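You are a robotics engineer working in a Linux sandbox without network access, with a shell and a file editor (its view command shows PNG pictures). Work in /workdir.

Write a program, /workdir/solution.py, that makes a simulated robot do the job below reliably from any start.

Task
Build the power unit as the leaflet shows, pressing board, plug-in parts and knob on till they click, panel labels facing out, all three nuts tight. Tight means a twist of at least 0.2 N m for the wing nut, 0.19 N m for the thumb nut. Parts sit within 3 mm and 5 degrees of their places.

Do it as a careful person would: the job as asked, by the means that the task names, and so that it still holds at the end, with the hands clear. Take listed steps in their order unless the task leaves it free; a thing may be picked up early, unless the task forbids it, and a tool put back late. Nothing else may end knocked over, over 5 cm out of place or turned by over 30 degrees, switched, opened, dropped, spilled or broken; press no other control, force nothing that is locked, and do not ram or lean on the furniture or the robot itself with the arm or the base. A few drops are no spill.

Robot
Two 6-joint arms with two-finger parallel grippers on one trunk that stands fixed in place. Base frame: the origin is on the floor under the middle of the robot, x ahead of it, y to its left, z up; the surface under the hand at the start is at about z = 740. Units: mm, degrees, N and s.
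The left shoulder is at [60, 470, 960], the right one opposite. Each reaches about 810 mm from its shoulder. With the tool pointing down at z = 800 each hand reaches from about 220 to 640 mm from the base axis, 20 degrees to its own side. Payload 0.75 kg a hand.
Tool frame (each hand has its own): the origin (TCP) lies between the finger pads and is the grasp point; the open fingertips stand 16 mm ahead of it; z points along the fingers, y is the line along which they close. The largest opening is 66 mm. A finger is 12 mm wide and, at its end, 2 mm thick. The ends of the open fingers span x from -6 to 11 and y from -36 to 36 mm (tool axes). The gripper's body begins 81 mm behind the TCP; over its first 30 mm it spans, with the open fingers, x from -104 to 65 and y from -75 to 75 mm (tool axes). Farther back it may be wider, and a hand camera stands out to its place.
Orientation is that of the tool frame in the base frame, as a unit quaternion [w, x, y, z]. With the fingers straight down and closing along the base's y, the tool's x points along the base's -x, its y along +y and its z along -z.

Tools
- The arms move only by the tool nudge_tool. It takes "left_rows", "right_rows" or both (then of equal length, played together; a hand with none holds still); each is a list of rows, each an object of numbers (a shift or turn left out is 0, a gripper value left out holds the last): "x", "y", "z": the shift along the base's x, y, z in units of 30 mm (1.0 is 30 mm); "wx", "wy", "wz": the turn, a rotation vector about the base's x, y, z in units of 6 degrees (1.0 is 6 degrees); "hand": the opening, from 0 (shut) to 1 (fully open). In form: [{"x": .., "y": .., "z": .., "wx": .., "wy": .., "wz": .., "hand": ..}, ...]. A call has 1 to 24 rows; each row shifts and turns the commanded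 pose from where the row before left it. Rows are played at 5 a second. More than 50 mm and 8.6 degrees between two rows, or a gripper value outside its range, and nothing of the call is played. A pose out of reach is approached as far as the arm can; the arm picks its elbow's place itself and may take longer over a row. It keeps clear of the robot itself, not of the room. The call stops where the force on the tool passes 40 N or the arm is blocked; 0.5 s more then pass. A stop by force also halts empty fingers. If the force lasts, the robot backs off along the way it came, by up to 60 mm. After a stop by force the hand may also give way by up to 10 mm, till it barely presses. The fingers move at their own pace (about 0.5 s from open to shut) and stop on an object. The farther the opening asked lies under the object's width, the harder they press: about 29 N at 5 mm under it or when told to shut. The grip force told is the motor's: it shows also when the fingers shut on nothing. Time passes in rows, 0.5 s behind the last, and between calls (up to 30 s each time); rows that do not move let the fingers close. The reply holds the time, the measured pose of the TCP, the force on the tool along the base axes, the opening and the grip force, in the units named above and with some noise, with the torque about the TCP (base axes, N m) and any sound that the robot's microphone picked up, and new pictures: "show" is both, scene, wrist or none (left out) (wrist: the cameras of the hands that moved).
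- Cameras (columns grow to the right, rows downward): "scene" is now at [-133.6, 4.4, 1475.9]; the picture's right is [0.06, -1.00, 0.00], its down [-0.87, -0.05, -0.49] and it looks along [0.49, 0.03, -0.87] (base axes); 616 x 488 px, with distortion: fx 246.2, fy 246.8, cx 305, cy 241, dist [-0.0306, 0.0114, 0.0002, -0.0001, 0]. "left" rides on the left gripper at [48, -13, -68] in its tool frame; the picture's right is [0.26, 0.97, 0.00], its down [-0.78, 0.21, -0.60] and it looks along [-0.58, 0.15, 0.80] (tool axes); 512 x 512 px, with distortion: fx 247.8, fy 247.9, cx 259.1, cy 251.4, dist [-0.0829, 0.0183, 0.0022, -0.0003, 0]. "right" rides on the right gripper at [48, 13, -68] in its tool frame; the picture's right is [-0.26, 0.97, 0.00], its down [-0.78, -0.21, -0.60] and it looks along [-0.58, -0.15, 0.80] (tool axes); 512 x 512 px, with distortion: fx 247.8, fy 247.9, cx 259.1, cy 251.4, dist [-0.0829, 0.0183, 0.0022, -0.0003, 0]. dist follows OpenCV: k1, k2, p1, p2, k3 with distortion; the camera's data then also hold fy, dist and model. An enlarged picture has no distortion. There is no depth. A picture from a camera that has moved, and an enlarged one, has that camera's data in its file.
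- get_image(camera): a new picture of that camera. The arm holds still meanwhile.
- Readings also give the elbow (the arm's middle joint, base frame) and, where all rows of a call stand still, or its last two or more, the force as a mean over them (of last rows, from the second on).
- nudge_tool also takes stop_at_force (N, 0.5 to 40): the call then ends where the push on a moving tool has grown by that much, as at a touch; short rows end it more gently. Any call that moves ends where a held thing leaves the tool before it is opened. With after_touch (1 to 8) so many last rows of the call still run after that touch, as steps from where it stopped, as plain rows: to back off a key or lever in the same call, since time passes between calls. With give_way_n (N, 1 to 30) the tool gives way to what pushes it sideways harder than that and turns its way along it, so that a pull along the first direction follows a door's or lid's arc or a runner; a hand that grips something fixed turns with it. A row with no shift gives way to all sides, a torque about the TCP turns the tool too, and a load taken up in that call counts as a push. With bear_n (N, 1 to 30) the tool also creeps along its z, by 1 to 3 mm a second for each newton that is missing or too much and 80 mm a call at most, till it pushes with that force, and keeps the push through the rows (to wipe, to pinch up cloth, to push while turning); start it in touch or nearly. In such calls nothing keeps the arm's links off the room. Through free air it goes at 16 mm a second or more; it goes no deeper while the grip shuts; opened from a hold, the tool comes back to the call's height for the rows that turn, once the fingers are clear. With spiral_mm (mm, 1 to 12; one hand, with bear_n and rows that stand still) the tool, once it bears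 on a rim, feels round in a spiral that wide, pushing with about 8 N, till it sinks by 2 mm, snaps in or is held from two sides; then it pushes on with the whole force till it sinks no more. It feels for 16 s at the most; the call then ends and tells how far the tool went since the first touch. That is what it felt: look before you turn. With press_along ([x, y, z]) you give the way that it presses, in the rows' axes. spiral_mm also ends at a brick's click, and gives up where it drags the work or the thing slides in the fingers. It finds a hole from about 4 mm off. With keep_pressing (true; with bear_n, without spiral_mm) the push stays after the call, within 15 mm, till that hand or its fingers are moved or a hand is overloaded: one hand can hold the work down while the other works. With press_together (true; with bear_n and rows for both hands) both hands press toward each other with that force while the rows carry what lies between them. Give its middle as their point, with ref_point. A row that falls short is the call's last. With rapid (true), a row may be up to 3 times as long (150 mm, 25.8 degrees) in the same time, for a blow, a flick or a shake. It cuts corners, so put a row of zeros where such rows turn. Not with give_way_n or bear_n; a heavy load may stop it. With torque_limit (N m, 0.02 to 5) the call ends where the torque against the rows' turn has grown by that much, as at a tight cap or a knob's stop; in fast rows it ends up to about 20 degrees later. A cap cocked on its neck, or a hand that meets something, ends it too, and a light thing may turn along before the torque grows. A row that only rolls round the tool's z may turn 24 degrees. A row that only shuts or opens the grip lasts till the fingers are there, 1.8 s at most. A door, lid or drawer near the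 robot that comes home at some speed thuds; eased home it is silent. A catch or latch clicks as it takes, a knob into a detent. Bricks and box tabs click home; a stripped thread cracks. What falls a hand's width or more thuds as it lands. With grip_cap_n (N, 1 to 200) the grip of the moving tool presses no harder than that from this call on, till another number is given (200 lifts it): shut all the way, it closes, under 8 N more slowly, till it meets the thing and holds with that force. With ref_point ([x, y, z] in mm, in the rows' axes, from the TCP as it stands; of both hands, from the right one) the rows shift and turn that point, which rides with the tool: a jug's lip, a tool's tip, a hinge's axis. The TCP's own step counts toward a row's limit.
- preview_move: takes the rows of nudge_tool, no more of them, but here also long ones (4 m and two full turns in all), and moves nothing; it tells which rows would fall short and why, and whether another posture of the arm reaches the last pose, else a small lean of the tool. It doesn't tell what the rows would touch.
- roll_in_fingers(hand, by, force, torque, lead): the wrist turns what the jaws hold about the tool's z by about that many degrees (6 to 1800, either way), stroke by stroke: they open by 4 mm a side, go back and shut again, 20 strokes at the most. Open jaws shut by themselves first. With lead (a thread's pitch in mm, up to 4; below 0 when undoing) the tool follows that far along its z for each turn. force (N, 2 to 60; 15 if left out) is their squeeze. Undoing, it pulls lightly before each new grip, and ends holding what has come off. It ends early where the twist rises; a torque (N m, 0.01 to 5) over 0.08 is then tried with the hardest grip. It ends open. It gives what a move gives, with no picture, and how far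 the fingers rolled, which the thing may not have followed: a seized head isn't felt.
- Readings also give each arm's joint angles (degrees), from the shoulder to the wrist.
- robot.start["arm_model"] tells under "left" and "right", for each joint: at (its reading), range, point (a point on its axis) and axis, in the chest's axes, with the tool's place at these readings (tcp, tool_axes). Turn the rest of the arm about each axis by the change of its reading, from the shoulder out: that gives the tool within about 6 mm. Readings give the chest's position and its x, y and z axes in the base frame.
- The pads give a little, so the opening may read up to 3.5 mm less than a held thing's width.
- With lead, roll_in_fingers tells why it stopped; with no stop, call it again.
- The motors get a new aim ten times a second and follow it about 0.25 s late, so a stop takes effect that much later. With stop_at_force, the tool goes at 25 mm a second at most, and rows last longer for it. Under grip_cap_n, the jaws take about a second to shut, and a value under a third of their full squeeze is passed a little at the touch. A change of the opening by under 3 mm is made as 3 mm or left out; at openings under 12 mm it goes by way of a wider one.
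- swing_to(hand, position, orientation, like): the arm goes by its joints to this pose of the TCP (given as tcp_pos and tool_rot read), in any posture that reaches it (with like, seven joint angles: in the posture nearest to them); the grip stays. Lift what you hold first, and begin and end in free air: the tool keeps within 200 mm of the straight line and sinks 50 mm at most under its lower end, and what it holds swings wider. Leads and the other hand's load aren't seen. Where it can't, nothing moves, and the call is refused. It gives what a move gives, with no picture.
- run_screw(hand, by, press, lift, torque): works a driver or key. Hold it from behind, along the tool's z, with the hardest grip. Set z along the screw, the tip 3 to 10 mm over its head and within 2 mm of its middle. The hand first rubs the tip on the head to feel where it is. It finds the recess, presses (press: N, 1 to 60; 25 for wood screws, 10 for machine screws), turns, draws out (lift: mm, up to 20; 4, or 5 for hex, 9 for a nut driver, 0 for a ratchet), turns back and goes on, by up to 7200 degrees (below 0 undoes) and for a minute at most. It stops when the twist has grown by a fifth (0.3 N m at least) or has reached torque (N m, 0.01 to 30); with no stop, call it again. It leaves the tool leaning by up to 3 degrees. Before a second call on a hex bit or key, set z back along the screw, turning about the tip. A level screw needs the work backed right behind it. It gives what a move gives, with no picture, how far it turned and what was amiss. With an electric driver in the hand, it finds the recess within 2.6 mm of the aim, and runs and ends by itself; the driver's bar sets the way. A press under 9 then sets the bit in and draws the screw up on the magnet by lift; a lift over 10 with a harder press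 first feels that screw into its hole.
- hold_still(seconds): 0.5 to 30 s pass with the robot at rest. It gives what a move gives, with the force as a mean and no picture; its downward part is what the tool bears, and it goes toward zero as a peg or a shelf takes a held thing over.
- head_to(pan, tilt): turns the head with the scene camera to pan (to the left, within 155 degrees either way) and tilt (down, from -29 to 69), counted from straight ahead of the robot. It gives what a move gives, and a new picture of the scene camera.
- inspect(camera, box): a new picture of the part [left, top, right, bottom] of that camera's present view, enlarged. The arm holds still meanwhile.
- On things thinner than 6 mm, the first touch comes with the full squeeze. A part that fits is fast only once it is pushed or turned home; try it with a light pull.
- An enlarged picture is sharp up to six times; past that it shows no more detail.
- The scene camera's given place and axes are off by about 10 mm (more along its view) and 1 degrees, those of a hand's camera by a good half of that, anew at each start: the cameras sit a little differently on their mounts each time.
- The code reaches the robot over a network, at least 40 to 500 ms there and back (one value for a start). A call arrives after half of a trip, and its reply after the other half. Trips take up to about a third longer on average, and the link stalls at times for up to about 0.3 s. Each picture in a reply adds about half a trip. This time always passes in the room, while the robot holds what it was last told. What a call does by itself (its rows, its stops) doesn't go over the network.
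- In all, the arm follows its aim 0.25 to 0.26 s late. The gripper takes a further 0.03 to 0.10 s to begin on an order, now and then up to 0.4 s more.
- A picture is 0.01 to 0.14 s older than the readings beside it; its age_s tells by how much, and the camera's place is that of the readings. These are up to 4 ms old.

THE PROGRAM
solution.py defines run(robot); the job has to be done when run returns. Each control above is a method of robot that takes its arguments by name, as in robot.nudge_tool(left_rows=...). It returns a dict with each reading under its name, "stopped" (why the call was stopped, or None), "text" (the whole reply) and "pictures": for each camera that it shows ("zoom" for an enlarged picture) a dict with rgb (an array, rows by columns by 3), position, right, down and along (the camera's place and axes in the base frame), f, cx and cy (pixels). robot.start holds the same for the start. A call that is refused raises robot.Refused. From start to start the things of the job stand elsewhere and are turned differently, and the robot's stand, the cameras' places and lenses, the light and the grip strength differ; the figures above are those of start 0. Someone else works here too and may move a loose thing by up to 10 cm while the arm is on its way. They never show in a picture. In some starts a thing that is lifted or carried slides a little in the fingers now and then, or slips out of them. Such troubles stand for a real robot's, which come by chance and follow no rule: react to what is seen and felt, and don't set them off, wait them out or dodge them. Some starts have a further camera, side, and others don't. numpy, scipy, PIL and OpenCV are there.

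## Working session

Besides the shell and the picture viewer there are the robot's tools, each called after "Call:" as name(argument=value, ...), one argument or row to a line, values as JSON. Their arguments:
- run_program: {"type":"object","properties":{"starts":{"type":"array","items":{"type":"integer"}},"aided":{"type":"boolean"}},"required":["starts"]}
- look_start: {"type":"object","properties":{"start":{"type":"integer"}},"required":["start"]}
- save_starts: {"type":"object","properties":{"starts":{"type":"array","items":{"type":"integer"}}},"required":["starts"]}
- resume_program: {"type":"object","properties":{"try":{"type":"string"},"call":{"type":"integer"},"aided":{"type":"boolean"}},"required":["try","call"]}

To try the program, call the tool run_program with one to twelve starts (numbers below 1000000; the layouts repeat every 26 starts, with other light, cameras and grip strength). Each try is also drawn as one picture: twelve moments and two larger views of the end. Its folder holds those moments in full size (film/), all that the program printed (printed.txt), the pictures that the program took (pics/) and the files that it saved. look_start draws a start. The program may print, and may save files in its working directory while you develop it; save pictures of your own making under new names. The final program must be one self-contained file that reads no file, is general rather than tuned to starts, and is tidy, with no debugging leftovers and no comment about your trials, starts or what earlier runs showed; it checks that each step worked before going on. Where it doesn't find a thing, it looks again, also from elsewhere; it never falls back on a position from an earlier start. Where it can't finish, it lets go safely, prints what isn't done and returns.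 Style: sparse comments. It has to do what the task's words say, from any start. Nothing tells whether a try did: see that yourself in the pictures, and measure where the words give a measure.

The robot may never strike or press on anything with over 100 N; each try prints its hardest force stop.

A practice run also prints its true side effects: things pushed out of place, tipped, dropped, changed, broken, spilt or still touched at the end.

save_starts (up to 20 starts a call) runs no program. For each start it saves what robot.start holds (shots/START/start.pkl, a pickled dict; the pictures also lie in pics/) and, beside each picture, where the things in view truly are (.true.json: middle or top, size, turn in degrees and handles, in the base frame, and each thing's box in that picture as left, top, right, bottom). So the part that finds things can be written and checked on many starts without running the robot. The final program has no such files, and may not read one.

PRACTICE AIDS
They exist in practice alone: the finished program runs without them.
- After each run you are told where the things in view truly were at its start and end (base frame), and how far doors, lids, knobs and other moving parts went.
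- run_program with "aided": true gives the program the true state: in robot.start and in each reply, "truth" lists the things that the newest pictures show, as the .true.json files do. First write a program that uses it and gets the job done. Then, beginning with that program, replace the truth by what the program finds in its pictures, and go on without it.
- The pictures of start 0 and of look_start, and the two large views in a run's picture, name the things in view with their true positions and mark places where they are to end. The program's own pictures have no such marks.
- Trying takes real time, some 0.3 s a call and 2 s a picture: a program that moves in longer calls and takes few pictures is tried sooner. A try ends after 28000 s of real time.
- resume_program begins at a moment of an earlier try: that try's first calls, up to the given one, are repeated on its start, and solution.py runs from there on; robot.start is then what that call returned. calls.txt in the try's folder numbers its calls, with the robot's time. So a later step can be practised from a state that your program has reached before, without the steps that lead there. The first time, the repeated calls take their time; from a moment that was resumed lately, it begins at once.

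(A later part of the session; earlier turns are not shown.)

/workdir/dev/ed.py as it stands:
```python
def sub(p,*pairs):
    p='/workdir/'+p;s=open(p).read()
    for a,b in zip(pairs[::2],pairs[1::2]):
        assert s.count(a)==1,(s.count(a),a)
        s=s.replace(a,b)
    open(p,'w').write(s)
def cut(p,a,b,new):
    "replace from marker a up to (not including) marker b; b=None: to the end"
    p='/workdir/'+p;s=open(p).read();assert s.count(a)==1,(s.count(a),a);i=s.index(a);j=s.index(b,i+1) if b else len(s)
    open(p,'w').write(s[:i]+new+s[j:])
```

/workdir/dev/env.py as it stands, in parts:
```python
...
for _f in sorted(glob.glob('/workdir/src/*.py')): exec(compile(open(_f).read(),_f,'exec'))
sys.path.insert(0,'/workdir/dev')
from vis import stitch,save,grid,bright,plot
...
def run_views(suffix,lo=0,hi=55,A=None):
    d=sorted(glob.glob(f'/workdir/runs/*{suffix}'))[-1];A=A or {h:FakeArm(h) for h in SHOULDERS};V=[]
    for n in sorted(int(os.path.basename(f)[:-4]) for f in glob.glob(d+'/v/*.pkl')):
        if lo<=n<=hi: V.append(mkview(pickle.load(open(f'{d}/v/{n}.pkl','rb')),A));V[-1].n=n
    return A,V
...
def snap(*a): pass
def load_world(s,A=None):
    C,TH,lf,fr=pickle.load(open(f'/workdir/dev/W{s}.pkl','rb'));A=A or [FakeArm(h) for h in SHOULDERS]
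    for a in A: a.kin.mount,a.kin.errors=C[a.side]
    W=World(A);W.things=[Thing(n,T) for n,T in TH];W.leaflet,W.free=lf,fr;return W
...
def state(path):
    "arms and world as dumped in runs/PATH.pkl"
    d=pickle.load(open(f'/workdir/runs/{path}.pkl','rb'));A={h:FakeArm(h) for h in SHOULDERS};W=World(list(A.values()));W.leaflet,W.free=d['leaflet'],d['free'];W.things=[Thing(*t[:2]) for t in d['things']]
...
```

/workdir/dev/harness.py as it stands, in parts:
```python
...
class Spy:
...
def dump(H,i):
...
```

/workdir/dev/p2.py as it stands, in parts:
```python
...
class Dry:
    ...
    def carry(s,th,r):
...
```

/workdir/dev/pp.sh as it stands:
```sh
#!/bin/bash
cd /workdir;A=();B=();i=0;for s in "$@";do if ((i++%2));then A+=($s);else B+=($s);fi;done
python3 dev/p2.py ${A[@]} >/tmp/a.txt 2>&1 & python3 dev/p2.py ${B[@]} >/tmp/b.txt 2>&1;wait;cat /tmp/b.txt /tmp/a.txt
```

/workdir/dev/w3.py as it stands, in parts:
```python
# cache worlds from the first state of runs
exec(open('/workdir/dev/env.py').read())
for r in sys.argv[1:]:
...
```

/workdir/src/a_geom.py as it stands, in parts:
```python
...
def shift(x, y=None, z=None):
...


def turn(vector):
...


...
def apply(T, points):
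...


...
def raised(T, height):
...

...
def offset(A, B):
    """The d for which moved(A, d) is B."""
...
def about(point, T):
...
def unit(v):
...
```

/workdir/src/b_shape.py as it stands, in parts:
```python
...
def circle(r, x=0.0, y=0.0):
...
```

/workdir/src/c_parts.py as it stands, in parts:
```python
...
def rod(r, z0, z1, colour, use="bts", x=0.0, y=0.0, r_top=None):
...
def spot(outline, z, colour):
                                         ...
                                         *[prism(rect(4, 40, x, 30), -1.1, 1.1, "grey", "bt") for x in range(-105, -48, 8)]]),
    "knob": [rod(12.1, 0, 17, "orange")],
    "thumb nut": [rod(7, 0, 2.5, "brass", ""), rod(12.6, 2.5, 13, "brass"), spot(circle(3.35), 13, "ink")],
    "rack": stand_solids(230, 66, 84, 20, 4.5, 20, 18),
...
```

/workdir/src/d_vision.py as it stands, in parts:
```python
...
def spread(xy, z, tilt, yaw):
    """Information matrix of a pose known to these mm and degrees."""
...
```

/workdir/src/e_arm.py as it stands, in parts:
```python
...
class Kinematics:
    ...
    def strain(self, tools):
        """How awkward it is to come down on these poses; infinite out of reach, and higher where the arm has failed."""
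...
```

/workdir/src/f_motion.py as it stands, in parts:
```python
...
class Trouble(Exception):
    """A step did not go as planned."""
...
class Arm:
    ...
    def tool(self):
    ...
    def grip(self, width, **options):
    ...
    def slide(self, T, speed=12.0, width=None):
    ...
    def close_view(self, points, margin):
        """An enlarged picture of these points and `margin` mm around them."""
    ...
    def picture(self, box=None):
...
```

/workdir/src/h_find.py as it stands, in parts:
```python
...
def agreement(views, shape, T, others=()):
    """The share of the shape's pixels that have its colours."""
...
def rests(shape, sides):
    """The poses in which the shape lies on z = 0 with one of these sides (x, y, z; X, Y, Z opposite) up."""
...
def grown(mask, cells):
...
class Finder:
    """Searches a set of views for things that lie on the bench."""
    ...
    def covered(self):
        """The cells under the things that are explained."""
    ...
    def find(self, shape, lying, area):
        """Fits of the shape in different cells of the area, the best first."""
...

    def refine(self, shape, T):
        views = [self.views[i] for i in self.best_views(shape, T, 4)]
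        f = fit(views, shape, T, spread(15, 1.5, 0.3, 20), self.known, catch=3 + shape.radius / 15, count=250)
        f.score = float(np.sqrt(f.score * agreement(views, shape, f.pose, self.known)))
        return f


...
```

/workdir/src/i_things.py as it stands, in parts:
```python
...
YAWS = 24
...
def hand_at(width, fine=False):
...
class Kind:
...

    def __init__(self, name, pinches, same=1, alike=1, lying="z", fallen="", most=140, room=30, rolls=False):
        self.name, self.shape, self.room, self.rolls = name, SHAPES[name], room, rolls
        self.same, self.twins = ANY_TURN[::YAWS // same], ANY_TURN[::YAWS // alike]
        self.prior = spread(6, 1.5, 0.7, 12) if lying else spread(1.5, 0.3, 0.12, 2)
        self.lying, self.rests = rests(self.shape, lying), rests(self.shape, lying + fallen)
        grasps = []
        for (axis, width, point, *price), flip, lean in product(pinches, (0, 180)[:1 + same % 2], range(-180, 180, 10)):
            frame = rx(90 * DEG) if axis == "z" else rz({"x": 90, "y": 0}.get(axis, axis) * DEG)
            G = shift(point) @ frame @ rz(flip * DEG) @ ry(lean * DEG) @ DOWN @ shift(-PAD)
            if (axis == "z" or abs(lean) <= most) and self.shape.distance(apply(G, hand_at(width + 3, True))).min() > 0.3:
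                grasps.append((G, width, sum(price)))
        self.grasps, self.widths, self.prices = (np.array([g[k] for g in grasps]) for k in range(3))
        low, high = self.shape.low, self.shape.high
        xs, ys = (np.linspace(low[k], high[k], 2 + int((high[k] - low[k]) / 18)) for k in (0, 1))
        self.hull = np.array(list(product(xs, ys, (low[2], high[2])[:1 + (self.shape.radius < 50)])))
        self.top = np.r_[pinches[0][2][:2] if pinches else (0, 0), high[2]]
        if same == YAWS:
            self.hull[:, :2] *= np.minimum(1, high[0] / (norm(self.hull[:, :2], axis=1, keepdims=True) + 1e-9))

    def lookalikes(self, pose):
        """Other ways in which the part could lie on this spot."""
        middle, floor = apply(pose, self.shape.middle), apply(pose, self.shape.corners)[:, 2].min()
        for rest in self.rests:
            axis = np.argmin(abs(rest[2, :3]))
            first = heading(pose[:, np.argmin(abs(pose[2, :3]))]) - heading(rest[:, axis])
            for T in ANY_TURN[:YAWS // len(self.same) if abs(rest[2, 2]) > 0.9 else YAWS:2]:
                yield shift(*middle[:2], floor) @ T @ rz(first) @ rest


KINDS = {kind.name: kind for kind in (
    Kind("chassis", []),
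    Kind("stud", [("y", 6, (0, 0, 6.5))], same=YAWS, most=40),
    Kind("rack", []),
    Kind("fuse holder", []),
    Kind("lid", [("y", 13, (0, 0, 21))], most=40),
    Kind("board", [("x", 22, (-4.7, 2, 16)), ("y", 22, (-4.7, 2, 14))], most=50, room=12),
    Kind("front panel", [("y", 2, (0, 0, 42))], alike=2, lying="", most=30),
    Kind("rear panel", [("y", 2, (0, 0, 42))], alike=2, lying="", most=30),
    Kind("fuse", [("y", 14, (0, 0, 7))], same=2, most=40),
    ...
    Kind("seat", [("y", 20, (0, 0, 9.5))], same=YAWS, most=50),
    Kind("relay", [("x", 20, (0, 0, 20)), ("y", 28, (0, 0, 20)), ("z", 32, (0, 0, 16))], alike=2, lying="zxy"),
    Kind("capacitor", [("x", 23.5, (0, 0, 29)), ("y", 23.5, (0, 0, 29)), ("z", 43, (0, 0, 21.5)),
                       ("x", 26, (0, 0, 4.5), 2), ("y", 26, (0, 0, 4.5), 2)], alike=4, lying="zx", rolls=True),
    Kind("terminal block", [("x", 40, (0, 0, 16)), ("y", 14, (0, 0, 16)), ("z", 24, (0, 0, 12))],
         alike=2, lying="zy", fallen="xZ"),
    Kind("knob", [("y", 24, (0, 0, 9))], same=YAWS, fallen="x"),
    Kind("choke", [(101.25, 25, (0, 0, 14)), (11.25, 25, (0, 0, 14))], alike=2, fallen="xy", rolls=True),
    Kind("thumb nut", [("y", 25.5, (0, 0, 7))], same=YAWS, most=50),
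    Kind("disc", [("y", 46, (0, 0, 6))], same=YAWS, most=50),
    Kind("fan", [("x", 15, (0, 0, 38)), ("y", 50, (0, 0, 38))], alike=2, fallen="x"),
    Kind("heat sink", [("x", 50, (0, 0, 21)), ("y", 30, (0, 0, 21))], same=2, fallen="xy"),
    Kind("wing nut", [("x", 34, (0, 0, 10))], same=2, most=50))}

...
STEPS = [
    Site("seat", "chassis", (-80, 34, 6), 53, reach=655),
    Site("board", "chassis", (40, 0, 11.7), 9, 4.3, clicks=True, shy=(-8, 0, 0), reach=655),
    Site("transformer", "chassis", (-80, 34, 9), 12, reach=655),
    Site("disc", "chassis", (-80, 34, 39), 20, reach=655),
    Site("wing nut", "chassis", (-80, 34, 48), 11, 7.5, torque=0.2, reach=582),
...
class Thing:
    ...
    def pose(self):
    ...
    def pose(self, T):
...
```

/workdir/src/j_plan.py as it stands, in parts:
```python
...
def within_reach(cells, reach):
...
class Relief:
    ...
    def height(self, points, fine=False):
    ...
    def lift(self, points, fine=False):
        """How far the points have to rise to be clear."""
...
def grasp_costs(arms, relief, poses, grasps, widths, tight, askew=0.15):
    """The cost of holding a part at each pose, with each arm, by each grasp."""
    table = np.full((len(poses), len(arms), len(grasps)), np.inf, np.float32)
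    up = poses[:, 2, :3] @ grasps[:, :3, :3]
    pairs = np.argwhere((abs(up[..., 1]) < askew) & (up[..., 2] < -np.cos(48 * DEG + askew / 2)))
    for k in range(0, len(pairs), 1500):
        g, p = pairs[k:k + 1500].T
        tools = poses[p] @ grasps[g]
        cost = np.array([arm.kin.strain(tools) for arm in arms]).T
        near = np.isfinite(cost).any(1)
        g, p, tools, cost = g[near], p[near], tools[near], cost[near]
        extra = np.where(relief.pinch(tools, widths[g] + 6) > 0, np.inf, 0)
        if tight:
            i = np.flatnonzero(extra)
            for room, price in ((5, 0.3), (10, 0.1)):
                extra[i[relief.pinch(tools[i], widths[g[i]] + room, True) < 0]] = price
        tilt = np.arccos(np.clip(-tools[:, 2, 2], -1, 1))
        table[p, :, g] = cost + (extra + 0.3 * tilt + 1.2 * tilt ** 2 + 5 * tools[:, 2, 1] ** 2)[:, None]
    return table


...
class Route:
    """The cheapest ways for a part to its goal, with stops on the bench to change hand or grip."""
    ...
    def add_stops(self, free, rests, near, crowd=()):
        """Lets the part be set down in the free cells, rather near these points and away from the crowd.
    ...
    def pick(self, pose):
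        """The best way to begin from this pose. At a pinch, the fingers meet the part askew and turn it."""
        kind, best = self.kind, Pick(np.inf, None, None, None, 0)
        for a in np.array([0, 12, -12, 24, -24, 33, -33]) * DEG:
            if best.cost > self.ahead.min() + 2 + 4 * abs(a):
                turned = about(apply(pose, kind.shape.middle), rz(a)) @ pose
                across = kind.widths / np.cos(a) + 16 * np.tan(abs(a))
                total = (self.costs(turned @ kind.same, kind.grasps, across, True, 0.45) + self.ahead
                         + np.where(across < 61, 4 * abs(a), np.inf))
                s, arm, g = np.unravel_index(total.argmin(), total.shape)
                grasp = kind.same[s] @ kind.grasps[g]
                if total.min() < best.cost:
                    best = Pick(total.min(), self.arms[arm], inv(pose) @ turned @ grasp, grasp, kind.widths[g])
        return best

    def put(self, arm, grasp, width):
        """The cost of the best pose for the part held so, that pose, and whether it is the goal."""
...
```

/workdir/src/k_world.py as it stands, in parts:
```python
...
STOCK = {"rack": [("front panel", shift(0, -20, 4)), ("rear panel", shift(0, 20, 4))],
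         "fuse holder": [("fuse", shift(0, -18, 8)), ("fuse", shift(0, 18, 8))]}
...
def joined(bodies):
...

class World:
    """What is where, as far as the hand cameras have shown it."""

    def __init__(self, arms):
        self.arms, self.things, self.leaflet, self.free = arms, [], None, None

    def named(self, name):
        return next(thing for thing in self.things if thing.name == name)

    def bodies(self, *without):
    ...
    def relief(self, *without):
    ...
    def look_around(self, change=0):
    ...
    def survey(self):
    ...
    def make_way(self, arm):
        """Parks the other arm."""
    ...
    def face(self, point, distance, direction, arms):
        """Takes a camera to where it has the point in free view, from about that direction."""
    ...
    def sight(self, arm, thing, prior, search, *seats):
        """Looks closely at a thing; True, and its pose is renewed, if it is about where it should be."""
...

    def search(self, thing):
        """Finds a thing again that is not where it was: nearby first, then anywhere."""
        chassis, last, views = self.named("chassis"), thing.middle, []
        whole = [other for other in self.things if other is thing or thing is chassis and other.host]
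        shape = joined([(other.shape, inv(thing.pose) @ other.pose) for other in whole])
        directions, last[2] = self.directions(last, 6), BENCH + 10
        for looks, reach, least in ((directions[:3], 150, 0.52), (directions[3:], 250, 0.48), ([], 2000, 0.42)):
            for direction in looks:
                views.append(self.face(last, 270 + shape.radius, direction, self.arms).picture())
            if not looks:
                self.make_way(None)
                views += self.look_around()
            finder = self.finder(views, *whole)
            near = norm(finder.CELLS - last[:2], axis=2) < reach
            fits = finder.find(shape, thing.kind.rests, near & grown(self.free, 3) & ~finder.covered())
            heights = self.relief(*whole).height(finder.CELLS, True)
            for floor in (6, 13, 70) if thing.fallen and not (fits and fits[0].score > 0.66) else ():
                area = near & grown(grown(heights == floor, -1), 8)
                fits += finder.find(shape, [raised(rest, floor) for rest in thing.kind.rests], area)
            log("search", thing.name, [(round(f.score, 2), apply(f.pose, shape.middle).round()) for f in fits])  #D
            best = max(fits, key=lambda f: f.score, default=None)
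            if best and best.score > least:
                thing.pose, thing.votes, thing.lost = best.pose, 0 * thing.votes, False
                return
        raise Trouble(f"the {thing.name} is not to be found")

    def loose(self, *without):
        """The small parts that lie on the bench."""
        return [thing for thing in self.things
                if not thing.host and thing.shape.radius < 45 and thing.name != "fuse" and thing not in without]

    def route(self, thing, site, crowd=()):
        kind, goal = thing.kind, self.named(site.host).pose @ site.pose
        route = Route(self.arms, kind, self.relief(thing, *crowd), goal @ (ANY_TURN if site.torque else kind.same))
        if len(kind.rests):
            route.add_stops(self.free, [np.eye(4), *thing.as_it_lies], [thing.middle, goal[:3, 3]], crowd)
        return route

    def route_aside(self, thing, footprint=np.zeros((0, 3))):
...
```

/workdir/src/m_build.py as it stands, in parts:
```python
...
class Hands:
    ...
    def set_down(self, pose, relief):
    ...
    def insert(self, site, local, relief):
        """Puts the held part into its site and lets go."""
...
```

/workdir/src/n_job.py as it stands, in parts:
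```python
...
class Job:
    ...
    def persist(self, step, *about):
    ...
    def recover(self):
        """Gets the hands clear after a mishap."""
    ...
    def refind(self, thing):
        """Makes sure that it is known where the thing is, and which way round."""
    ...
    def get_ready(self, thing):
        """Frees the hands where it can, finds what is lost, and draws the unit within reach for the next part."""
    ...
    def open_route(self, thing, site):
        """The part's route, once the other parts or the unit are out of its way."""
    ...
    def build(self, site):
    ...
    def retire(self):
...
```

View /workdir/pics/c1.png

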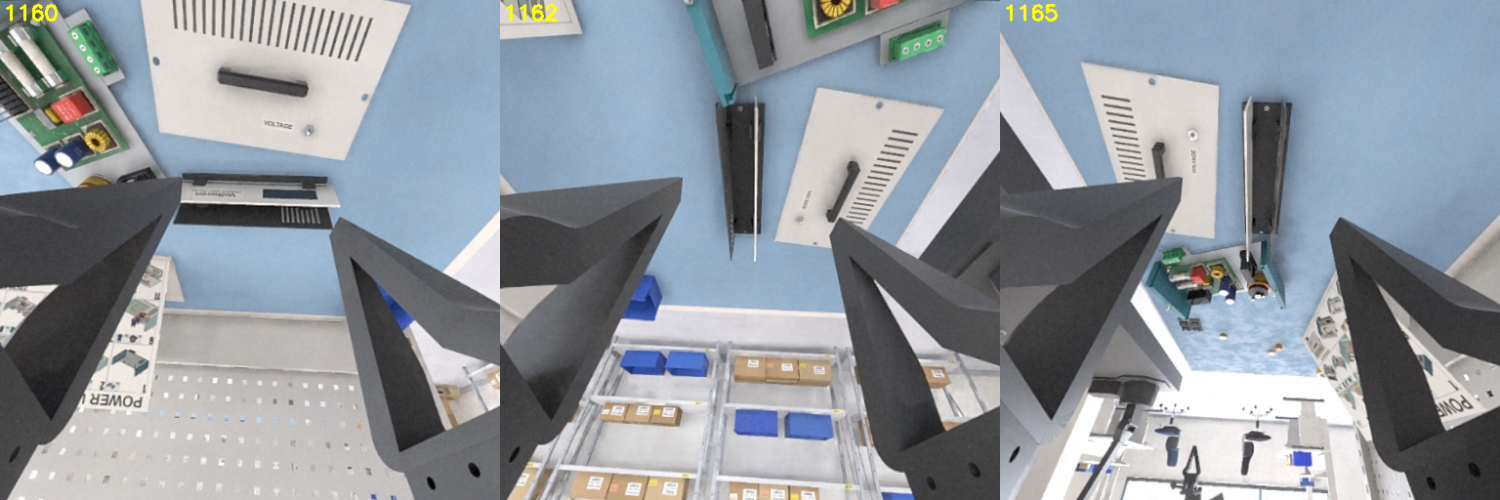

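```bash
cd /workdir && cat > /tmp/e.py <<'E'
import sys;sys.path.insert(0,'/workdir/dev')
from ed import *
cut('src/k_world.py','    def search(self, thing):','    def loose(self','''    def slots(self, thing):
        """The places in which a panel can stand."""
        places = [("rack", T) for _, T in STOCK["rack"]] + [(site.host, site.pose) for site in STEPS if "panel" in site.part]
        return [min(self.named(host).pose @ T @ shift(x, 0, 0) @ thing.kind.twins, key=lambda T: norm(offset(thing.pose, T)[3:]))
                for (host, T), x in product(places, (0, -20, 20))]

    def candidates(self, thing, views, near):
        """Fits of a lost thing in the cells near, the best first."""
        whole = [other for other in self.things if other is thing or thing.name == "chassis" and other.host]
        shape = joined([(other.shape, inv(thing.pose) @ other.pose) for other in whole])
        finder, heights = self.finder(views, *whole), self.relief(*whole).height(Finder.CELLS, True)
        if "panel" in thing.name:
            fits = [finder.refine(shape, T, spread(4, 1, 5, 2)) for T in self.slots(thing)]
        else:
            fits = finder.find(shape, thing.kind.rests, near & grown(self.free, 3) & ~finder.covered())
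        for floor in (6, 13, 30, 70) if thing.fallen and not (fits and fits[0].score > 0.66) else ():
            area = near & grown(grown(abs(heights - floor) < 0.3 * floor + 3, -1), 4)
            fits += finder.find(shape, [raised(rest, floor) for rest in thing.kind.rests], area)
        if thing.fallen and shape.radius > 50:
            fits += [finder.refine(shape, f.pose, spread(6, 10, 10, 6)) for f in fits]
        log("search", thing.name, [(round(f.score, 2), *map(round, apply(f.pose, shape.middle))) for f in fits])  #D
        return sorted(fits, key=lambda f: -f.score)

    def examine(self, thing, pose):
        """Settles how a small part lies that is about at this pose, from close views all round."""
        shape, middle = thing.shape, apply(pose, thing.shape.middle)
        views = [self.face(middle, 150 + shape.radius, direction, self.arms).close_view(apply(pose, shape.corners), 30)
                 for direction in self.directions(middle, 4)]
        f = fit_any_way(views, thing.kind, pose, self.bodies(thing))
        log("examine", thing.name, f.score, apply(f.pose, shape.middle), f.pose[2, :3] * 10)  #D
        [snap(view, [(shape, f.pose)], self.bodies(thing), "examine") for view in views]  #D
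        return f

    def search(self, thing):
        """Finds a thing again that is not where it was: nearby first, then anywhere."""
        last, views, radius = np.r_[thing.middle[:2], BENCH + 10], [], thing.shape.radius
        directions = self.directions(last, 6)
        for looks, reach, least in ((directions[:3], 150, 0.52), (directions[3:], 250, 0.48), ([], 2000, 0.42)):
            views += [self.face(last, 270 + radius, direction, self.arms).picture() for direction in looks]
            if not looks:
                self.make_way(None)
                views += self.look_around()
            near = (norm(Finder.CELLS - last[:2], axis=2) < reach) & within_reach(Finder.CELLS, 760)
            for f in self.candidates(thing, views, near)[:2]:
                if radius < 50 and f.score > least - 0.2:
                    f = self.examine(thing, f.pose)
                if f.score > least:
                    thing.pose, thing.votes, thing.lost = f.pose, 0 * thing.votes, False
                    return
        raise Trouble(f"the {thing.name} is not to be found")

''')
sub('src/k_world.py','''class World:
''','''def fit_any_way(views, kind, pose, others):
    """The fit of a part near this pose that may lie on any side, or lean on something."""
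    shape, best = kind.shape, Fit(pose)
    for tilt in (1.5, 12, 12):
        if tilt < 5:
            starts = [T @ twin for T in kind.lookalikes(pose, True) for twin in kind.twins[:2]]
        else:
            middle = apply(best.pose, shape.middle)
            starts = [about(middle, turn(spin)) @ best.pose for spin in Rotation.random(160, random_state=len(starts)).as_rotvec()]
        prior = spread(6, 1 + tilt / 2, tilt, 15)
        rough = sorted((fit(views, shape, T, prior, others, catch=5, count=120) for T in starts), key=lambda f: -f.score)
        for T in [best.pose, *[f.pose @ twin for f in rough[:8] for twin in kind.twins]]:
            f = fit(views, shape, T, prior, others, count=400)
            f.score = np.sqrt(f.score * agreement(views, shape, f.pose, others))
            best = f if f.score > best.score + tilt / 1000 else best
        if best.score > 0.66:
            break
    return best


class World:
''')
sub('src/h_find.py','''    def refine(self, shape, T):''','''    def refine(self, shape, T, prior=spread(15, 1.5, 0.3, 20)):''','fit(views, shape, T, spread(15, 1.5, 0.3, 20), self.known','fit(views, shape, T, prior, self.known')
sub('src/i_things.py','''    def lookalikes(self, pose):
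        """Other ways in which the part could lie on this spot."""''','''    def lookalikes(self, pose, overturned=False):
        """Other ways in which the part could lie on this spot."""''','''        for rest in self.rests:
            axis''','''        for rest in (rest for rest in self.rests if overturned or rest[2, 2] * pose[2, 2] > -0.8):
            axis''',
'alike=2, lying="zxy")','alike=2,\n         lying="zxy", fallen="Z")','alike=4, lying="zx", rolls','alike=4, lying="zx", fallen="Z", rolls',
'(0, 0, 9))], same=YAWS, fallen="x")','(0, 0, 9))], same=YAWS, fallen="xZ")',
'(11.25, 25, (0, 0, 14))], alike=2, fallen="xy", rolls=True)','(11.25, 25, (0, 0, 14)),\n                   ("x", 32, (0, 0, 4.5), 2), ("y", 28, (0, 0, 4.5), 2)], alike=2, fallen="xyZ", rolls=True)',
'(0, 0, 7))], same=YAWS, most=50)','(0, 0, 7))], same=YAWS, fallen="xZ")',
'("y", 50, (0, 0, 38))], alike=2, fallen="x")','("y", 50, (0, 0, 38)), ("x", 15, (0, 0, 25), 1), ("y", 50, (0, 0, 25), 1),\n                 ("z", 50, (0, 0, 25), 1)], alike=2, fallen="x")',
'same=2, fallen="xy")','same=2, fallen="xyZ")','same=2, most=50))','same=2, most=50, fallen="y"))')
sub('src/k_world.py','''            route.add_stops(self.free, [np.eye(4), *thing.as_it_lies], [thing.middle, goal[:3, 3]], crowd)''','''            halfway = [rest for rest in kind.rests if abs(rest[2, 2]) < 0.5 and thing.pose[2, 2] < -0.4]
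            route.add_stops(self.free, [np.eye(4), *halfway, *thing.as_it_lies], [thing.middle, goal[:3, 3]], crowd)''')
sub('src/c_parts.py','"knob": [rod(12.1, 0, 17, "orange")]','"knob": [rod(12.1, 0, 17, "orange"), rod(3.4, -0.05, 0, "copper", "b")]',
'"thumb nut": [rod(7, 0, 2.5, "brass", ""), rod(12.6, 2.5, 13, "brass"), spot(circle(3.35), 13, "ink")]','"thumb nut": [rod(7, 0, 2.5, "brass", "b"), rod(12.6, 2.5, 13, "brass"), rod(3.35, -0.05, 13.05, "ink", "bt")]')
E
python3 /tmp/e.py; cat > /tmp/a.py <<'E'
exec(open('/workdir/dev/env.py').read())
log=print
A,W=state('040_start12/state529');_,V=run_views('040_start12',545,552,A);t=W.named('choke');t.fallen=True
t0=time.time();F=W.candidates(t,V,norm(Finder.CELLS-(471,-155),axis=2)<150);print(time.time()-t0,F[0].pose[2,:3])
_,V=run_views('040_start12',547,558,A);t0=time.time();f=fit_any_way(V[:4],t.kind,F[0].pose,W.bodies(t));print(time.time()-t0,f.score,f.pose[2,:3],apply(f.pose,t.shape.middle))
t.pose=f.pose;r=W.route(t,STEPS[5]);tl=lambda T:round(np.arccos(min(1,-T[2,2]))/DEG)
for k in range(5):
    c,a,AP,G,w=r.pick(t.pose);c2,P,fin=r.put(a,G,w);print(c,a.side,w,tl(t.pose@G),tl(P@G),P[2,:3],P[:3,3]);t.pose=P
    if fin: break
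A,W=state('040_start23/state1146');_,V=run_views('040_start23',1157,1165,A);t=W.named('front panel');t.fallen=True
F=W.candidates(t,V,norm(Finder.CELLS-(490,405),axis=2)<150);print(F[0].pose)
print({k:len(K.grasps) for k,K in KINDS.items()})
E
python3 /tmp/a.py
```

```text
search choke [(0.8, 458, -209, 752)]
0.41474294662475586 [-0.  0. -1.]
2.899794340133667 0.8178051505126867 [-0.01  0.03 -1.  ] [ 458.   -209.14  751.88]Traceback (most recent call last):
  File "/tmp/a.py", line 8, in <module>
    c,a,AP,G,w=r.pick(t.pose);c2,P,fin=r.put(a,G,w);print(c,a.side,w,tl(t.pose@G),tl(P@G),P[2,:3],P[:3,3]);t.pose=P
                                       ~~~~~^^^^^^^
  File "/workdir/src/j_plan.py", line 151, in put
    a, stops, worth = self.arms.index(arm), self.stops.reshape(-1, 4, 4), np.repeat(self.worth, len(self.kind.same))
                      ~~~~~~~~~~~~~~~^^^^^
ValueError: None is not in list
```

```bash
cd /workdir && sed -i 's/fallen="", most=140/fallen="", most=180/' src/i_things.py && python3 /tmp/a.py; cat > dev/p5.py <<'E'
# routes for every rest of every kind
exec(open('/workdir/dev/env.py').read())
tl=lambda T:round(np.arccos(min(1,-T[2,2]))/DEG/10)
W=load_world(int(sys.argv[1]));rng=np.random.default_rng(1)
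for i,site in enumerate(STEPS):
    host=W.named(site.host);t=[t for t in W.things if t.name==site.part and not t.host][0]
    if i not in(7,11,19):
      for rest in t.kind.rests[1:]:
        o=[]
        for tw in t.kind.twins[:2]:
            t.pose=shift(450,-200,BENCH)@rz(rng.uniform(0,6.3))@rest@tw;t0=time.time();r=W.route(t,site,W.loose(t));s=''
            for k in range(6):
                c,a,AP,G,w=r.pick(t.pose)
                if a is None: s+='XXX';break
                c2,P,fin=r.put(a,G,w);s+=('%.1f '%c if not k else '')+f'{a.side[0].upper()}{w:.0f}:{tl(t.pose@G)}>{tl(P@G)} ';t.pose=P
                if fin: break
            o.append(s+'(%.1fs)'%(time.time()-t0))
        print(t.name,rest[2,:3].round(2),' | '.join(o))
    t.host,t.local=host,site.pose
E
python3 dev/p5.py 0
```

```text
search choke [(0.8, 458, -209, 752)]
0.4375615119934082 [-0.  0. -1.]
2.9849205017089844 0.8178051505126867 [-0.01  0.03 -1.  ] [ 458.   -209.14  751.88]
transformer [ 1.  -0.1  0. ] 4.4 R54:4>5 L54:1>1 (0.3s)
wing nut [0.13 0.99 0.  ] XXX(0.1s)
choke [ 0.97  0.   -0.24] XXX(0.4s) | XXX(0.4s)
choke [ 0.   1.  -0.1] XXX(0.4s) | XXX(0.4s)
choke [ 0.  0. -1.] XXX(0.7s) | XXX(0.7s)
capacitor [ 1.    0.   -0.03] 4.1 R24:0>0 R24:4>5 L24:0>0 (0.6s) | 3.5 R24:4>5 L24:0>0 (0.6s)
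capacitor [ 0.  0. -1.] 6.0 R24:4>5 R24:4>5 L24:0>0 (1.0s) | 6.0 R24:4>5 R24:4>5 L24:0>0 (1.0s)
heat sink [1. 0. 0.] 3.1 R30:4>5 L30:0>0 (0.2s)
heat sink [0. 1. 0.] 4.0 R50:4>5 L30:0>0 (0.2s)
heat sink [ 0.  0. -1.] 6.1 R30:4>5 L30:5>4 L30:0>0 (0.4s)
relay [ 1.    0.   -0.04] 3.6 R28:4>5 L28:0>0 (0.4s) | 4.1 R28:0>0 R28:4>5 L28:0>0 (0.4s)
relay [ 0.    1.   -0.05] 4.2 R20:0>0 R20:4>5 L28:0>0 (0.4s) | 3.5 R20:4>5 L28:0>0 (0.4s)
relay [ 0.  0. -1.] 6.0 R28:4>5 R28:4>5 L28:0>0 (0.7s) | 6.0 R28:4>5 R28:4>5 L28:0>0 (0.7s)
terminal block [ 0.  1. -0.] 4.0 R24:0>0 R40:4>5 L14:0>0 (0.4s) | 3.3 R40:4>5 L14:0>0 (0.4s)
terminal block [ 1.    0.   -0.01] 3.1 R14:4>5 L14:0>0 (0.4s) | 3.0 R14:4>5 L14:0>0 (0.4s)
terminal block [ 0.  0. -1.] 6.3 R14:4>5 R14:4>5 L14:0>0 (0.7s) | 6.0 R40:4>5 R40:4>5 L14:0>0 (0.7s)
fan [1. 0. 0.] 3.0 R50:4>5 L15:0>0 (0.6s) | 3.4 R50:4>5 L15:0>0 (0.6s)
knob [ 0.99  0.13 -0.  ] 3.1 R24:4>5 L24:0>0 (0.3s)
knob [ 0.  0. -1.] 6.1 R24:4>5 L24:5>4 L24:0>0 (0.4s)
thumb nut [ 0.99 -0.13  0.  ] 4.4 R26:1>1 L26:5>4 L26:0>0 (0.3s)
thumb nut [ 0.  0. -1.] 6.2 R26:4>5 L26:5>4 L26:0>0 (0.4s)Traceback (most recent call last):
  File "/tmp/a.py", line 8, in <module>
    c,a,AP,G,w=r.pick(t.pose);c2,P,fin=r.put(a,G,w);print(c,a.side,w,tl(t.pose@G),tl(P@G),P[2,:3],P[:3,3]);t.pose=P
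                                       ~~~~~^^^^^^^
  File "/workdir/src/j_plan.py", line 151, in put
    a, stops, worth = self.arms.index(arm), self.stops.reshape(-1, 4, 4), np.repeat(self.worth, len(self.kind.same))
                      ~~~~~~~~~~~~~~~^^^^^
ValueError: None is not in list
```

```bash
cd /workdir && cat > /tmp/e.py <<'E'
import sys;sys.path.insert(0,'/workdir/dev')
from ed import *
sub('src/i_things.py','("x", 32, (0, 0, 4.5), 2), ("y", 28, (0, 0, 4.5), 2)], alike=2, fallen="xyZ"','("x", 25, (0, 0, 17), 1), ("x", 32, (0, 0, 3.5), 1), ("y", 28, (0, 0, 3.5), 1), ("z", 21, (0, 0, 10.5), 1)],\n         alike=2, fallen="xyZ"')
sub('src/j_plan.py','''        for a in np.array([0, 12, -12, 24, -24, 33, -33]) * DEG:
            if best.cost > self.ahead.min() + 2 + 4 * abs(a):
                turned = about(apply(pose, kind.shape.middle), rz(a)) @ pose''','''        for lift, a in product((0, 3), np.array([0, 12, -12, 24, -24, 33, -33]) * DEG):
            if best.cost > self.ahead.min() + 2 + 4 * abs(a) + lift:
                turned = raised(about(apply(pose, kind.shape.middle), rz(a)) @ pose, lift)''','np.where(across < 61, 4 * abs(a), np.inf)','np.where(across < 61, 4 * abs(a) + lift, np.inf)',
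'At a pinch, the fingers meet the part askew and turn it.','If need be, the fingers meet the part higher up, or askew and turn it.')
E
python3 /tmp/e.py;python3 /tmp/a.py;python3 dev/p5.py 0 | grep -E "choke|wing"
```

```text
search choke [(0.8, 458, -209, 752)]
0.4134407043457031 [-0.  0. -1.]
3.2036020755767822 0.8178051505126867 [-0.01  0.03 -1.  ] [ 458.   -209.14  751.88]
13.326307487663257 right 32 38 44 [ 0.   1.  -0.1] [480.   -26.2  754.62]
3.534838940616568 left 25 56 40 [0. 0. 1.] [392.  72. 740.]
0.021503129741176963 left 25 0 0 [0. 0. 1.] [481.14 261.85 753.98]
search front panel [(0.84, 486, 405, 777), (0.73, 487, 421, 775), (0.81, 486, 392, 777), (0.0, 529, 405, 775), (0.0, 529, 425, 775), (0.0, 529, 385, 775), (0.29, 395, 232, 777), (0.27, 415, 238, 777), (0.4, 369, 223, 777), (0.13, 441, 83, 777), (0.15, 452, 93, 777), (0.17, 425, 78, 777), (0.84, 486, 405, 777), (0.79, 488, 417, 774), (0.84, 486, 404, 777), (0.0, 529, 405, 775), (0.0, 529, 425, 775), (0.0, 529, 385, 775), (0.26, 392, 231, 774), (0.27, 414, 238, 776), (0.37, 368, 224, 776), (0.13, 441, 82, 777), (0.14, 452, 92, 776), (0.17, 426, 77, 777)]
[[  0.     1.    -0.   485.94]
 [ -1.     0.     0.01 404.4 ]
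 [  0.01   0.     1.   746.03]
 [  0.     0.     0.     1.  ]]
{'chassis': 0, 'stud': 9, 'rack': 0, 'fuse holder': 0, 'lid': 18, 'board': 44, 'front panel': 14, 'rear panel': 14, 'fuse': 9, 'transformer': 36, 'seat': 11, 'relay': 216, 'capacitor': 360, 'terminal block': 216, 'knob': 36, 'choke': 316, 'thumb nut': 36, 'disc': 11, 'fan': 360, 'heat sink': 72, 'wing nut': 11}
wing nut [0.13 0.99 0.  ] 6.7 R34:4>5 L34:0>0 (0.1s)
choke [ 0.97  0.   -0.24] XXX(0.6s) | XXX(0.5s)
choke [ 0.   1.  -0.1] XXX(0.7s) | XXX(0.7s)
choke [ 0.  0. -1.] XXX(0.9s) | XXX(0.9s)
```

```bash
cd /workdir && cat > /tmp/b.py <<'E'
exec(open('/workdir/dev/env.py').read())
K=KINDS['choke']
import collections
d=collections.defaultdict(list)
for G,w in zip(K.grasps,K.widths): d[(w,tuple(apply(G,PAD).round(1)),tuple(G[:3,1].round(1)))].append(round(np.arccos(np.clip(-G[2,2],-1,1))/DEG))
for k,v in d.items(): print(np.hstack(k),sorted(set(v)))
W=load_world(0);t=W.named('choke');W.named('board').host=W.named('chassis');W.named('board').local=STEPS[1].pose
t.pose=shift(450,-200,BENCH)@K.rests[2];r=W.route(t,STEPS[5],W.loose(t));print(np.isfinite(r.ahead).sum(),r.pick(t.pose).cost,W.named('fuse holder').middle,len(r.stops))
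print(np.bincount([round(np.arccos(np.clip(-G[2,2],-1,1))/DEG/10) for G in K.grasps[np.isfinite(r.ahead).any(0)]]))
E
python3 /tmp/b.py
```

```text
[25.   0.   0.  14.  -1.  -0.2  0. ] [0, 10, 20, 30, 40, 50, 60, 70, 80]
[25.   0.   0.  14.   1.   0.2  0. ] [0, 10, 20, 30, 40, 50, 60, 70, 80]
[25.   0.   0.  14.  -0.2  1.   0. ] [0, 10, 20, 30, 40, 50, 60, 70, 80]
[25.   0.   0.  14.   0.2 -1.   0. ] [0, 10, 20, 30, 40, 50, 60, 70, 80]
[25.  0.  0. 17. -1.  0.  0.] [0, 10, 20, 30, 40, 50, 60, 70, 80, 90]
[25.  0.  0. 17.  1. -0.  0.] [0, 10, 20, 30, 40, 50, 60, 70, 80, 90]
[32.   0.   0.   3.5 -1.   0.   0. ] [0, 10, 20, 30, 40, 50, 60, 70, 80, 90, 100, 110, 120, 130, 140, 150, 160, 170, 180]
[32.   0.   0.   3.5  1.  -0.   0. ] [0, 10, 20, 30, 40, 50, 60, 70, 80, 90, 100, 110, 120, 130, 140, 150, 160, 170, 180]
[28.   0.   0.   3.5  0.   1.   0. ] [0, 10, 20, 30, 40, 50, 60, 70, 80, 90, 100, 110, 120, 130, 140, 150, 160, 170, 180]
[28.   0.   0.   3.5 -0.  -1.   0. ] [0, 10, 20, 30, 40, 50, 60, 70, 80, 90, 100, 110, 120, 130, 140, 150, 160, 170, 180]
[21.   0.   0.  10.5  0.   0.   1. ] [90]
[21.   0.   0.  10.5 -0.  -0.  -1. ] [90]
128 3.8117264348290343 [296.34  29.74 747.92] 1470
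[10 12 12 12 12  6]
```

```bash
cd /workdir && sed -i '3,6d' /tmp/b.py && cat >> /tmp/b.py <<'E'
for i in (0,2,3,4):
    u=W.named(STEPS[i].part);u.host,u.local=W.named('chassis'),STEPS[i].pose
    r=W.route(t,STEPS[5],W.loose(t));print(i,np.isfinite(r.ahead).sum(),[r.pick(shift(450,-200,BENCH)@rz(a)@K.rests[2]).cost.round(1) for a in range(6)])
E
python3 /tmp/b.py 2>&1 | tail -5; python3 dev/p5.py 2 | grep -E "choke|wing"
```

```text
Traceback (most recent call last):
  File "/tmp/b.py", line 8, in <module>
    r=W.route(t,STEPS[5],W.loose(t));print(i,np.isfinite(r.ahead).sum(),[r.pick(shift(450,-200,BENCH)@rz(a)@K.rests[2]).cost.round(1) for a in range(6)])
                                                                         ^^^^^^^^^^^^^^^^^^^^^^^^^^^^^^^^^^^^^^^^^^^^^^^^^^^^^^^^^
AttributeError: 'float' object has no attribute 'round'
wing nut [0.13 0.99 0.  ] 7.0 R34:4>5 L34:0>0 (0.1s)
choke [ 0.97  0.   -0.24] XXX(0.5s) | XXX(0.5s)
choke [ 0.   1.  -0.1] XXX(0.6s) | 11.0 R32:0>0 R25:6>4 L25:0>0 (0.7s)
choke [ 0.  0. -1.] XXX(0.9s) | XXX(0.9s)
```

```bash
cd /workdir && cat > /tmp/e.py <<'E'
import sys;sys.path.insert(0,'/workdir/dev')
from ed import *
sub('src/j_plan.py','-np.cos(48 * DEG + askew / 2)','-np.cos(61 * DEG + askew / 2)','(extra + 0.3 * tilt + 1.2 * tilt ** 2 + 5 * tools[:, 2, 1] ** 2)[:, None]','(extra + 5 * tools[:, 2, 1] ** 2)[:, None]',
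'''        table[p, :, g] =''','''        extra += 0.3 * tilt + 1.2 * tilt ** 2 + 15 * np.maximum(tilt - 53 * DEG, 0)
        table[p, :, g] =''')
sub('src/k_world.py','spread(4, 1, 5, 2)','spread(3, 0.4, 5, 2)','if thing.fallen and shape.radius > 50:','if thing.fallen and thing.name in ("board", "lid"):')
E
python3 /tmp/e.py;python3 dev/p5.py 0 | grep -E "choke|wing"
cat > dev/droptest.py <<'E'
# practice: let each part fall once in mid-carry, then go on with the job
def droptest(J,steps,seed):
    H,W=J.hands,J.world;rng=np.random.default_rng(seed)
    for i in steps:
        site=STEPS[i];J.sites=STEPS[i:];dump(H,i);host=W.named(site.host)
        t=min((t for t in W.things if t.name==site.part and not t.host),key=lambda t:norm(t.middle-host.middle))
        def fall():
            J.get_ready(t) if i<14 else 0;J.refind(t);r=W.route_aside(t) if i>14 or i==4 else J.open_route(t,site);H.pick(t,r);a=H.load.arm
            _,P,_=r.put(a,inv(H.load.pose),H.load.width);way=unit((P-a.tool)[:3,3]*(1,1,0))
            for k in range(50):
                T=shift(way*rng.uniform(0,45)+UP*rng.uniform(8,25))@about(apply(a.tool,PAD),turn(unit(rng.normal(size=3)*(1,1,0))*rng.uniform(15,55)*DEG*(1 if t.shape.radius<50 else .2)))@a.tool
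                if a.kin.strain(T)<2 and r.relief.lift(apply(T,np.vstack([hand_at(60),H.load.hull])))<-5: a.slide(T,20);break
            a.grip(66);a.grip(0);log('== DROPPED',t.name,apply(a.tool@H.load.pose,t.shape.middle));J.recover()
        try:
            if i not in(0,): J.persist(fall)
            if i<14 and i!=4: J.build(site)
            else:
                def right():
                    J.refind(t);log('== rest',t.pose[2,:3]*10)
                    if t.pose[2,2]<.9:
                        G=shift(*t.middle[:2],BENCH)@ANY_TURN;r=Route(W.arms,t.kind,W.relief(t),G);r.add_stops(W.free,t.kind.rests,[t.middle]);H.set_down(H.carry(t,r),r.relief);W.sight(W.face(t.middle,150,UP,W.arms),t,t.kind.prior,8)
                J.persist(right)
        except Trouble as e:
            log('== GAVE UP',e)
            if H.load: H.load.arm.grip(66);H.load=None
            t.lost=False
E
cat > solution.py <<'E'
exec(open('/workdir/dev/harness.py').read());exec(open('/workdir/dev/droptest.py').read())
def run(robot):
  global TRIES
  s=int(os.getcwd().split('start')[-1])
  try:
    J=Job(Spy(robot));H=J.hands;W=J.world;W.survey()
    if s>100:
        TRIES=3;droptest(J,[0,1,2,3,4,5,6,7,8,9,10,11,12,13,17,18],s)
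    else:
      for i in range(20):
        J.sites=STEPS[i:];dump(H,i);J.build(STEPS[i])
    dump(H,20);J.retire();log('ALL DONE')
  except Exception: log(traceback.format_exc())
E
python3 dev/lint.py; dev/pp.sh 17 6 4 10| sort -n
```

```text
wing nut [0.13 0.99 0.  ] 6.7 R34:4>5 L34:0>0 (0.1s)
choke [ 0.97  0.   -0.24] XXX(0.6s) | XXX(0.6s)
choke [ 0.   1.  -0.1] 6.9 R25:4>6 L25:0>0 (0.7s) | 7.5 R25:4>6 L25:0>0 (0.7s)
choke [ 0.  0. -1.] 10.7 R32:3>5 L25:6>4 L25:0>0 (1.0s) | 10.4 R32:3>5 L25:6>4 L25:0>0 (1.1s)
attr? {'SPREAD', 'from_matrix', 'CORNER', 'setter', 'from_rotvec', 'as_rotvec', 'CELLS'}
name? set() unused set()
2476 lines; long: 6
4 5  sea:L> boa:{tranL>}{discR>}R>L> tra:L> dis:R>L> win:R2>2L> cho:R>L> cap:~R4>4R4>5L>(8.7) cap:R2>2R4>5L>(4.7) hea:R>L2>2 rel:R4>5L> fus:L2>2 fus:L2>2 ter:R1>1 fan:R2>2L> fro:L> rea:L1>1 lid:L> kno:R2>2 thu:R>L> thu:[r20 -49,-49]R> moved 54 -13
6 5  sea:L1>1 boa:~R4>4L3>3(6.7) tra:L> dis:L1>1 win:R>L> cho:R1>1L> cap:L2>2R4>5L>(4.5) cap:R4>5L> hea:~~L3>3L>(4.4) rel:~R4>5L>(4.1) fus:L> fus:L> ter:R>R4>5L>(4.0) fan:R>L> fro:L> rea:L> lid:L> kno:R1>1L> thu:L> thu:R1>1L> moved 0 0
10 5  sea:L> boa:{tranL>}{discR>}R1>1L> tra:L> dis:R>L> win:R3>3L> cho:R>L> cap:R3>3R4>5L>(7.1) cap:R>R4>5L>(4.0) hea:R1>1L1>1 rel:R4>5L> fus:R>L1>1 fus:R>L> ter:L2>2L4>5L>(4.5) fan:R>L> fro:L> rea:L1>1 lid:L> kno:R>L> thu:R>L> thu:[l20 -61,-35]R> moved 48 -15
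17 7  sea:L> boa:[l20 -145,39]R3>3 tra:R>L> dis:L> win:R>L> cho:R>L> cap:~~L5>5L4>5L>(9.0) cap:R4>5L> hea:R>L> rel:R4>5L> fus:R>L> fus:R>L> ter:R4>5L> fan:R>L> fro:L> rea:L> lid:L> kno:R1>1L> thu:R>L> thu:R1>1 moved 68 -38
```

```bash
cd /workdir && sed -i 's/thing.pose\[2, 2\] < -0.4\]/thing.pose[2, 2] < -0.2]/' src/k_world.py && python3 dev/p5.py 0 | grep -E "choke"
```

```text
choke [ 0.97  0.   -0.24] 10.5 R21:4>5 R25:6>4 L25:0>0 (1.0s) | 11.3 R21:4>5 R25:6>4 L25:0>0 (1.0s)
choke [ 0.   1.  -0.1] 6.9 R25:4>6 L25:0>0 (0.8s) | 7.5 R25:4>6 L25:0>0 (0.8s)
choke [ 0.  0. -1.] 10.7 R32:3>5 L25:6>4 L25:0>0 (1.1s) | 10.4 R32:3>5 L25:6>4 L25:0>0 (1.1s)
```

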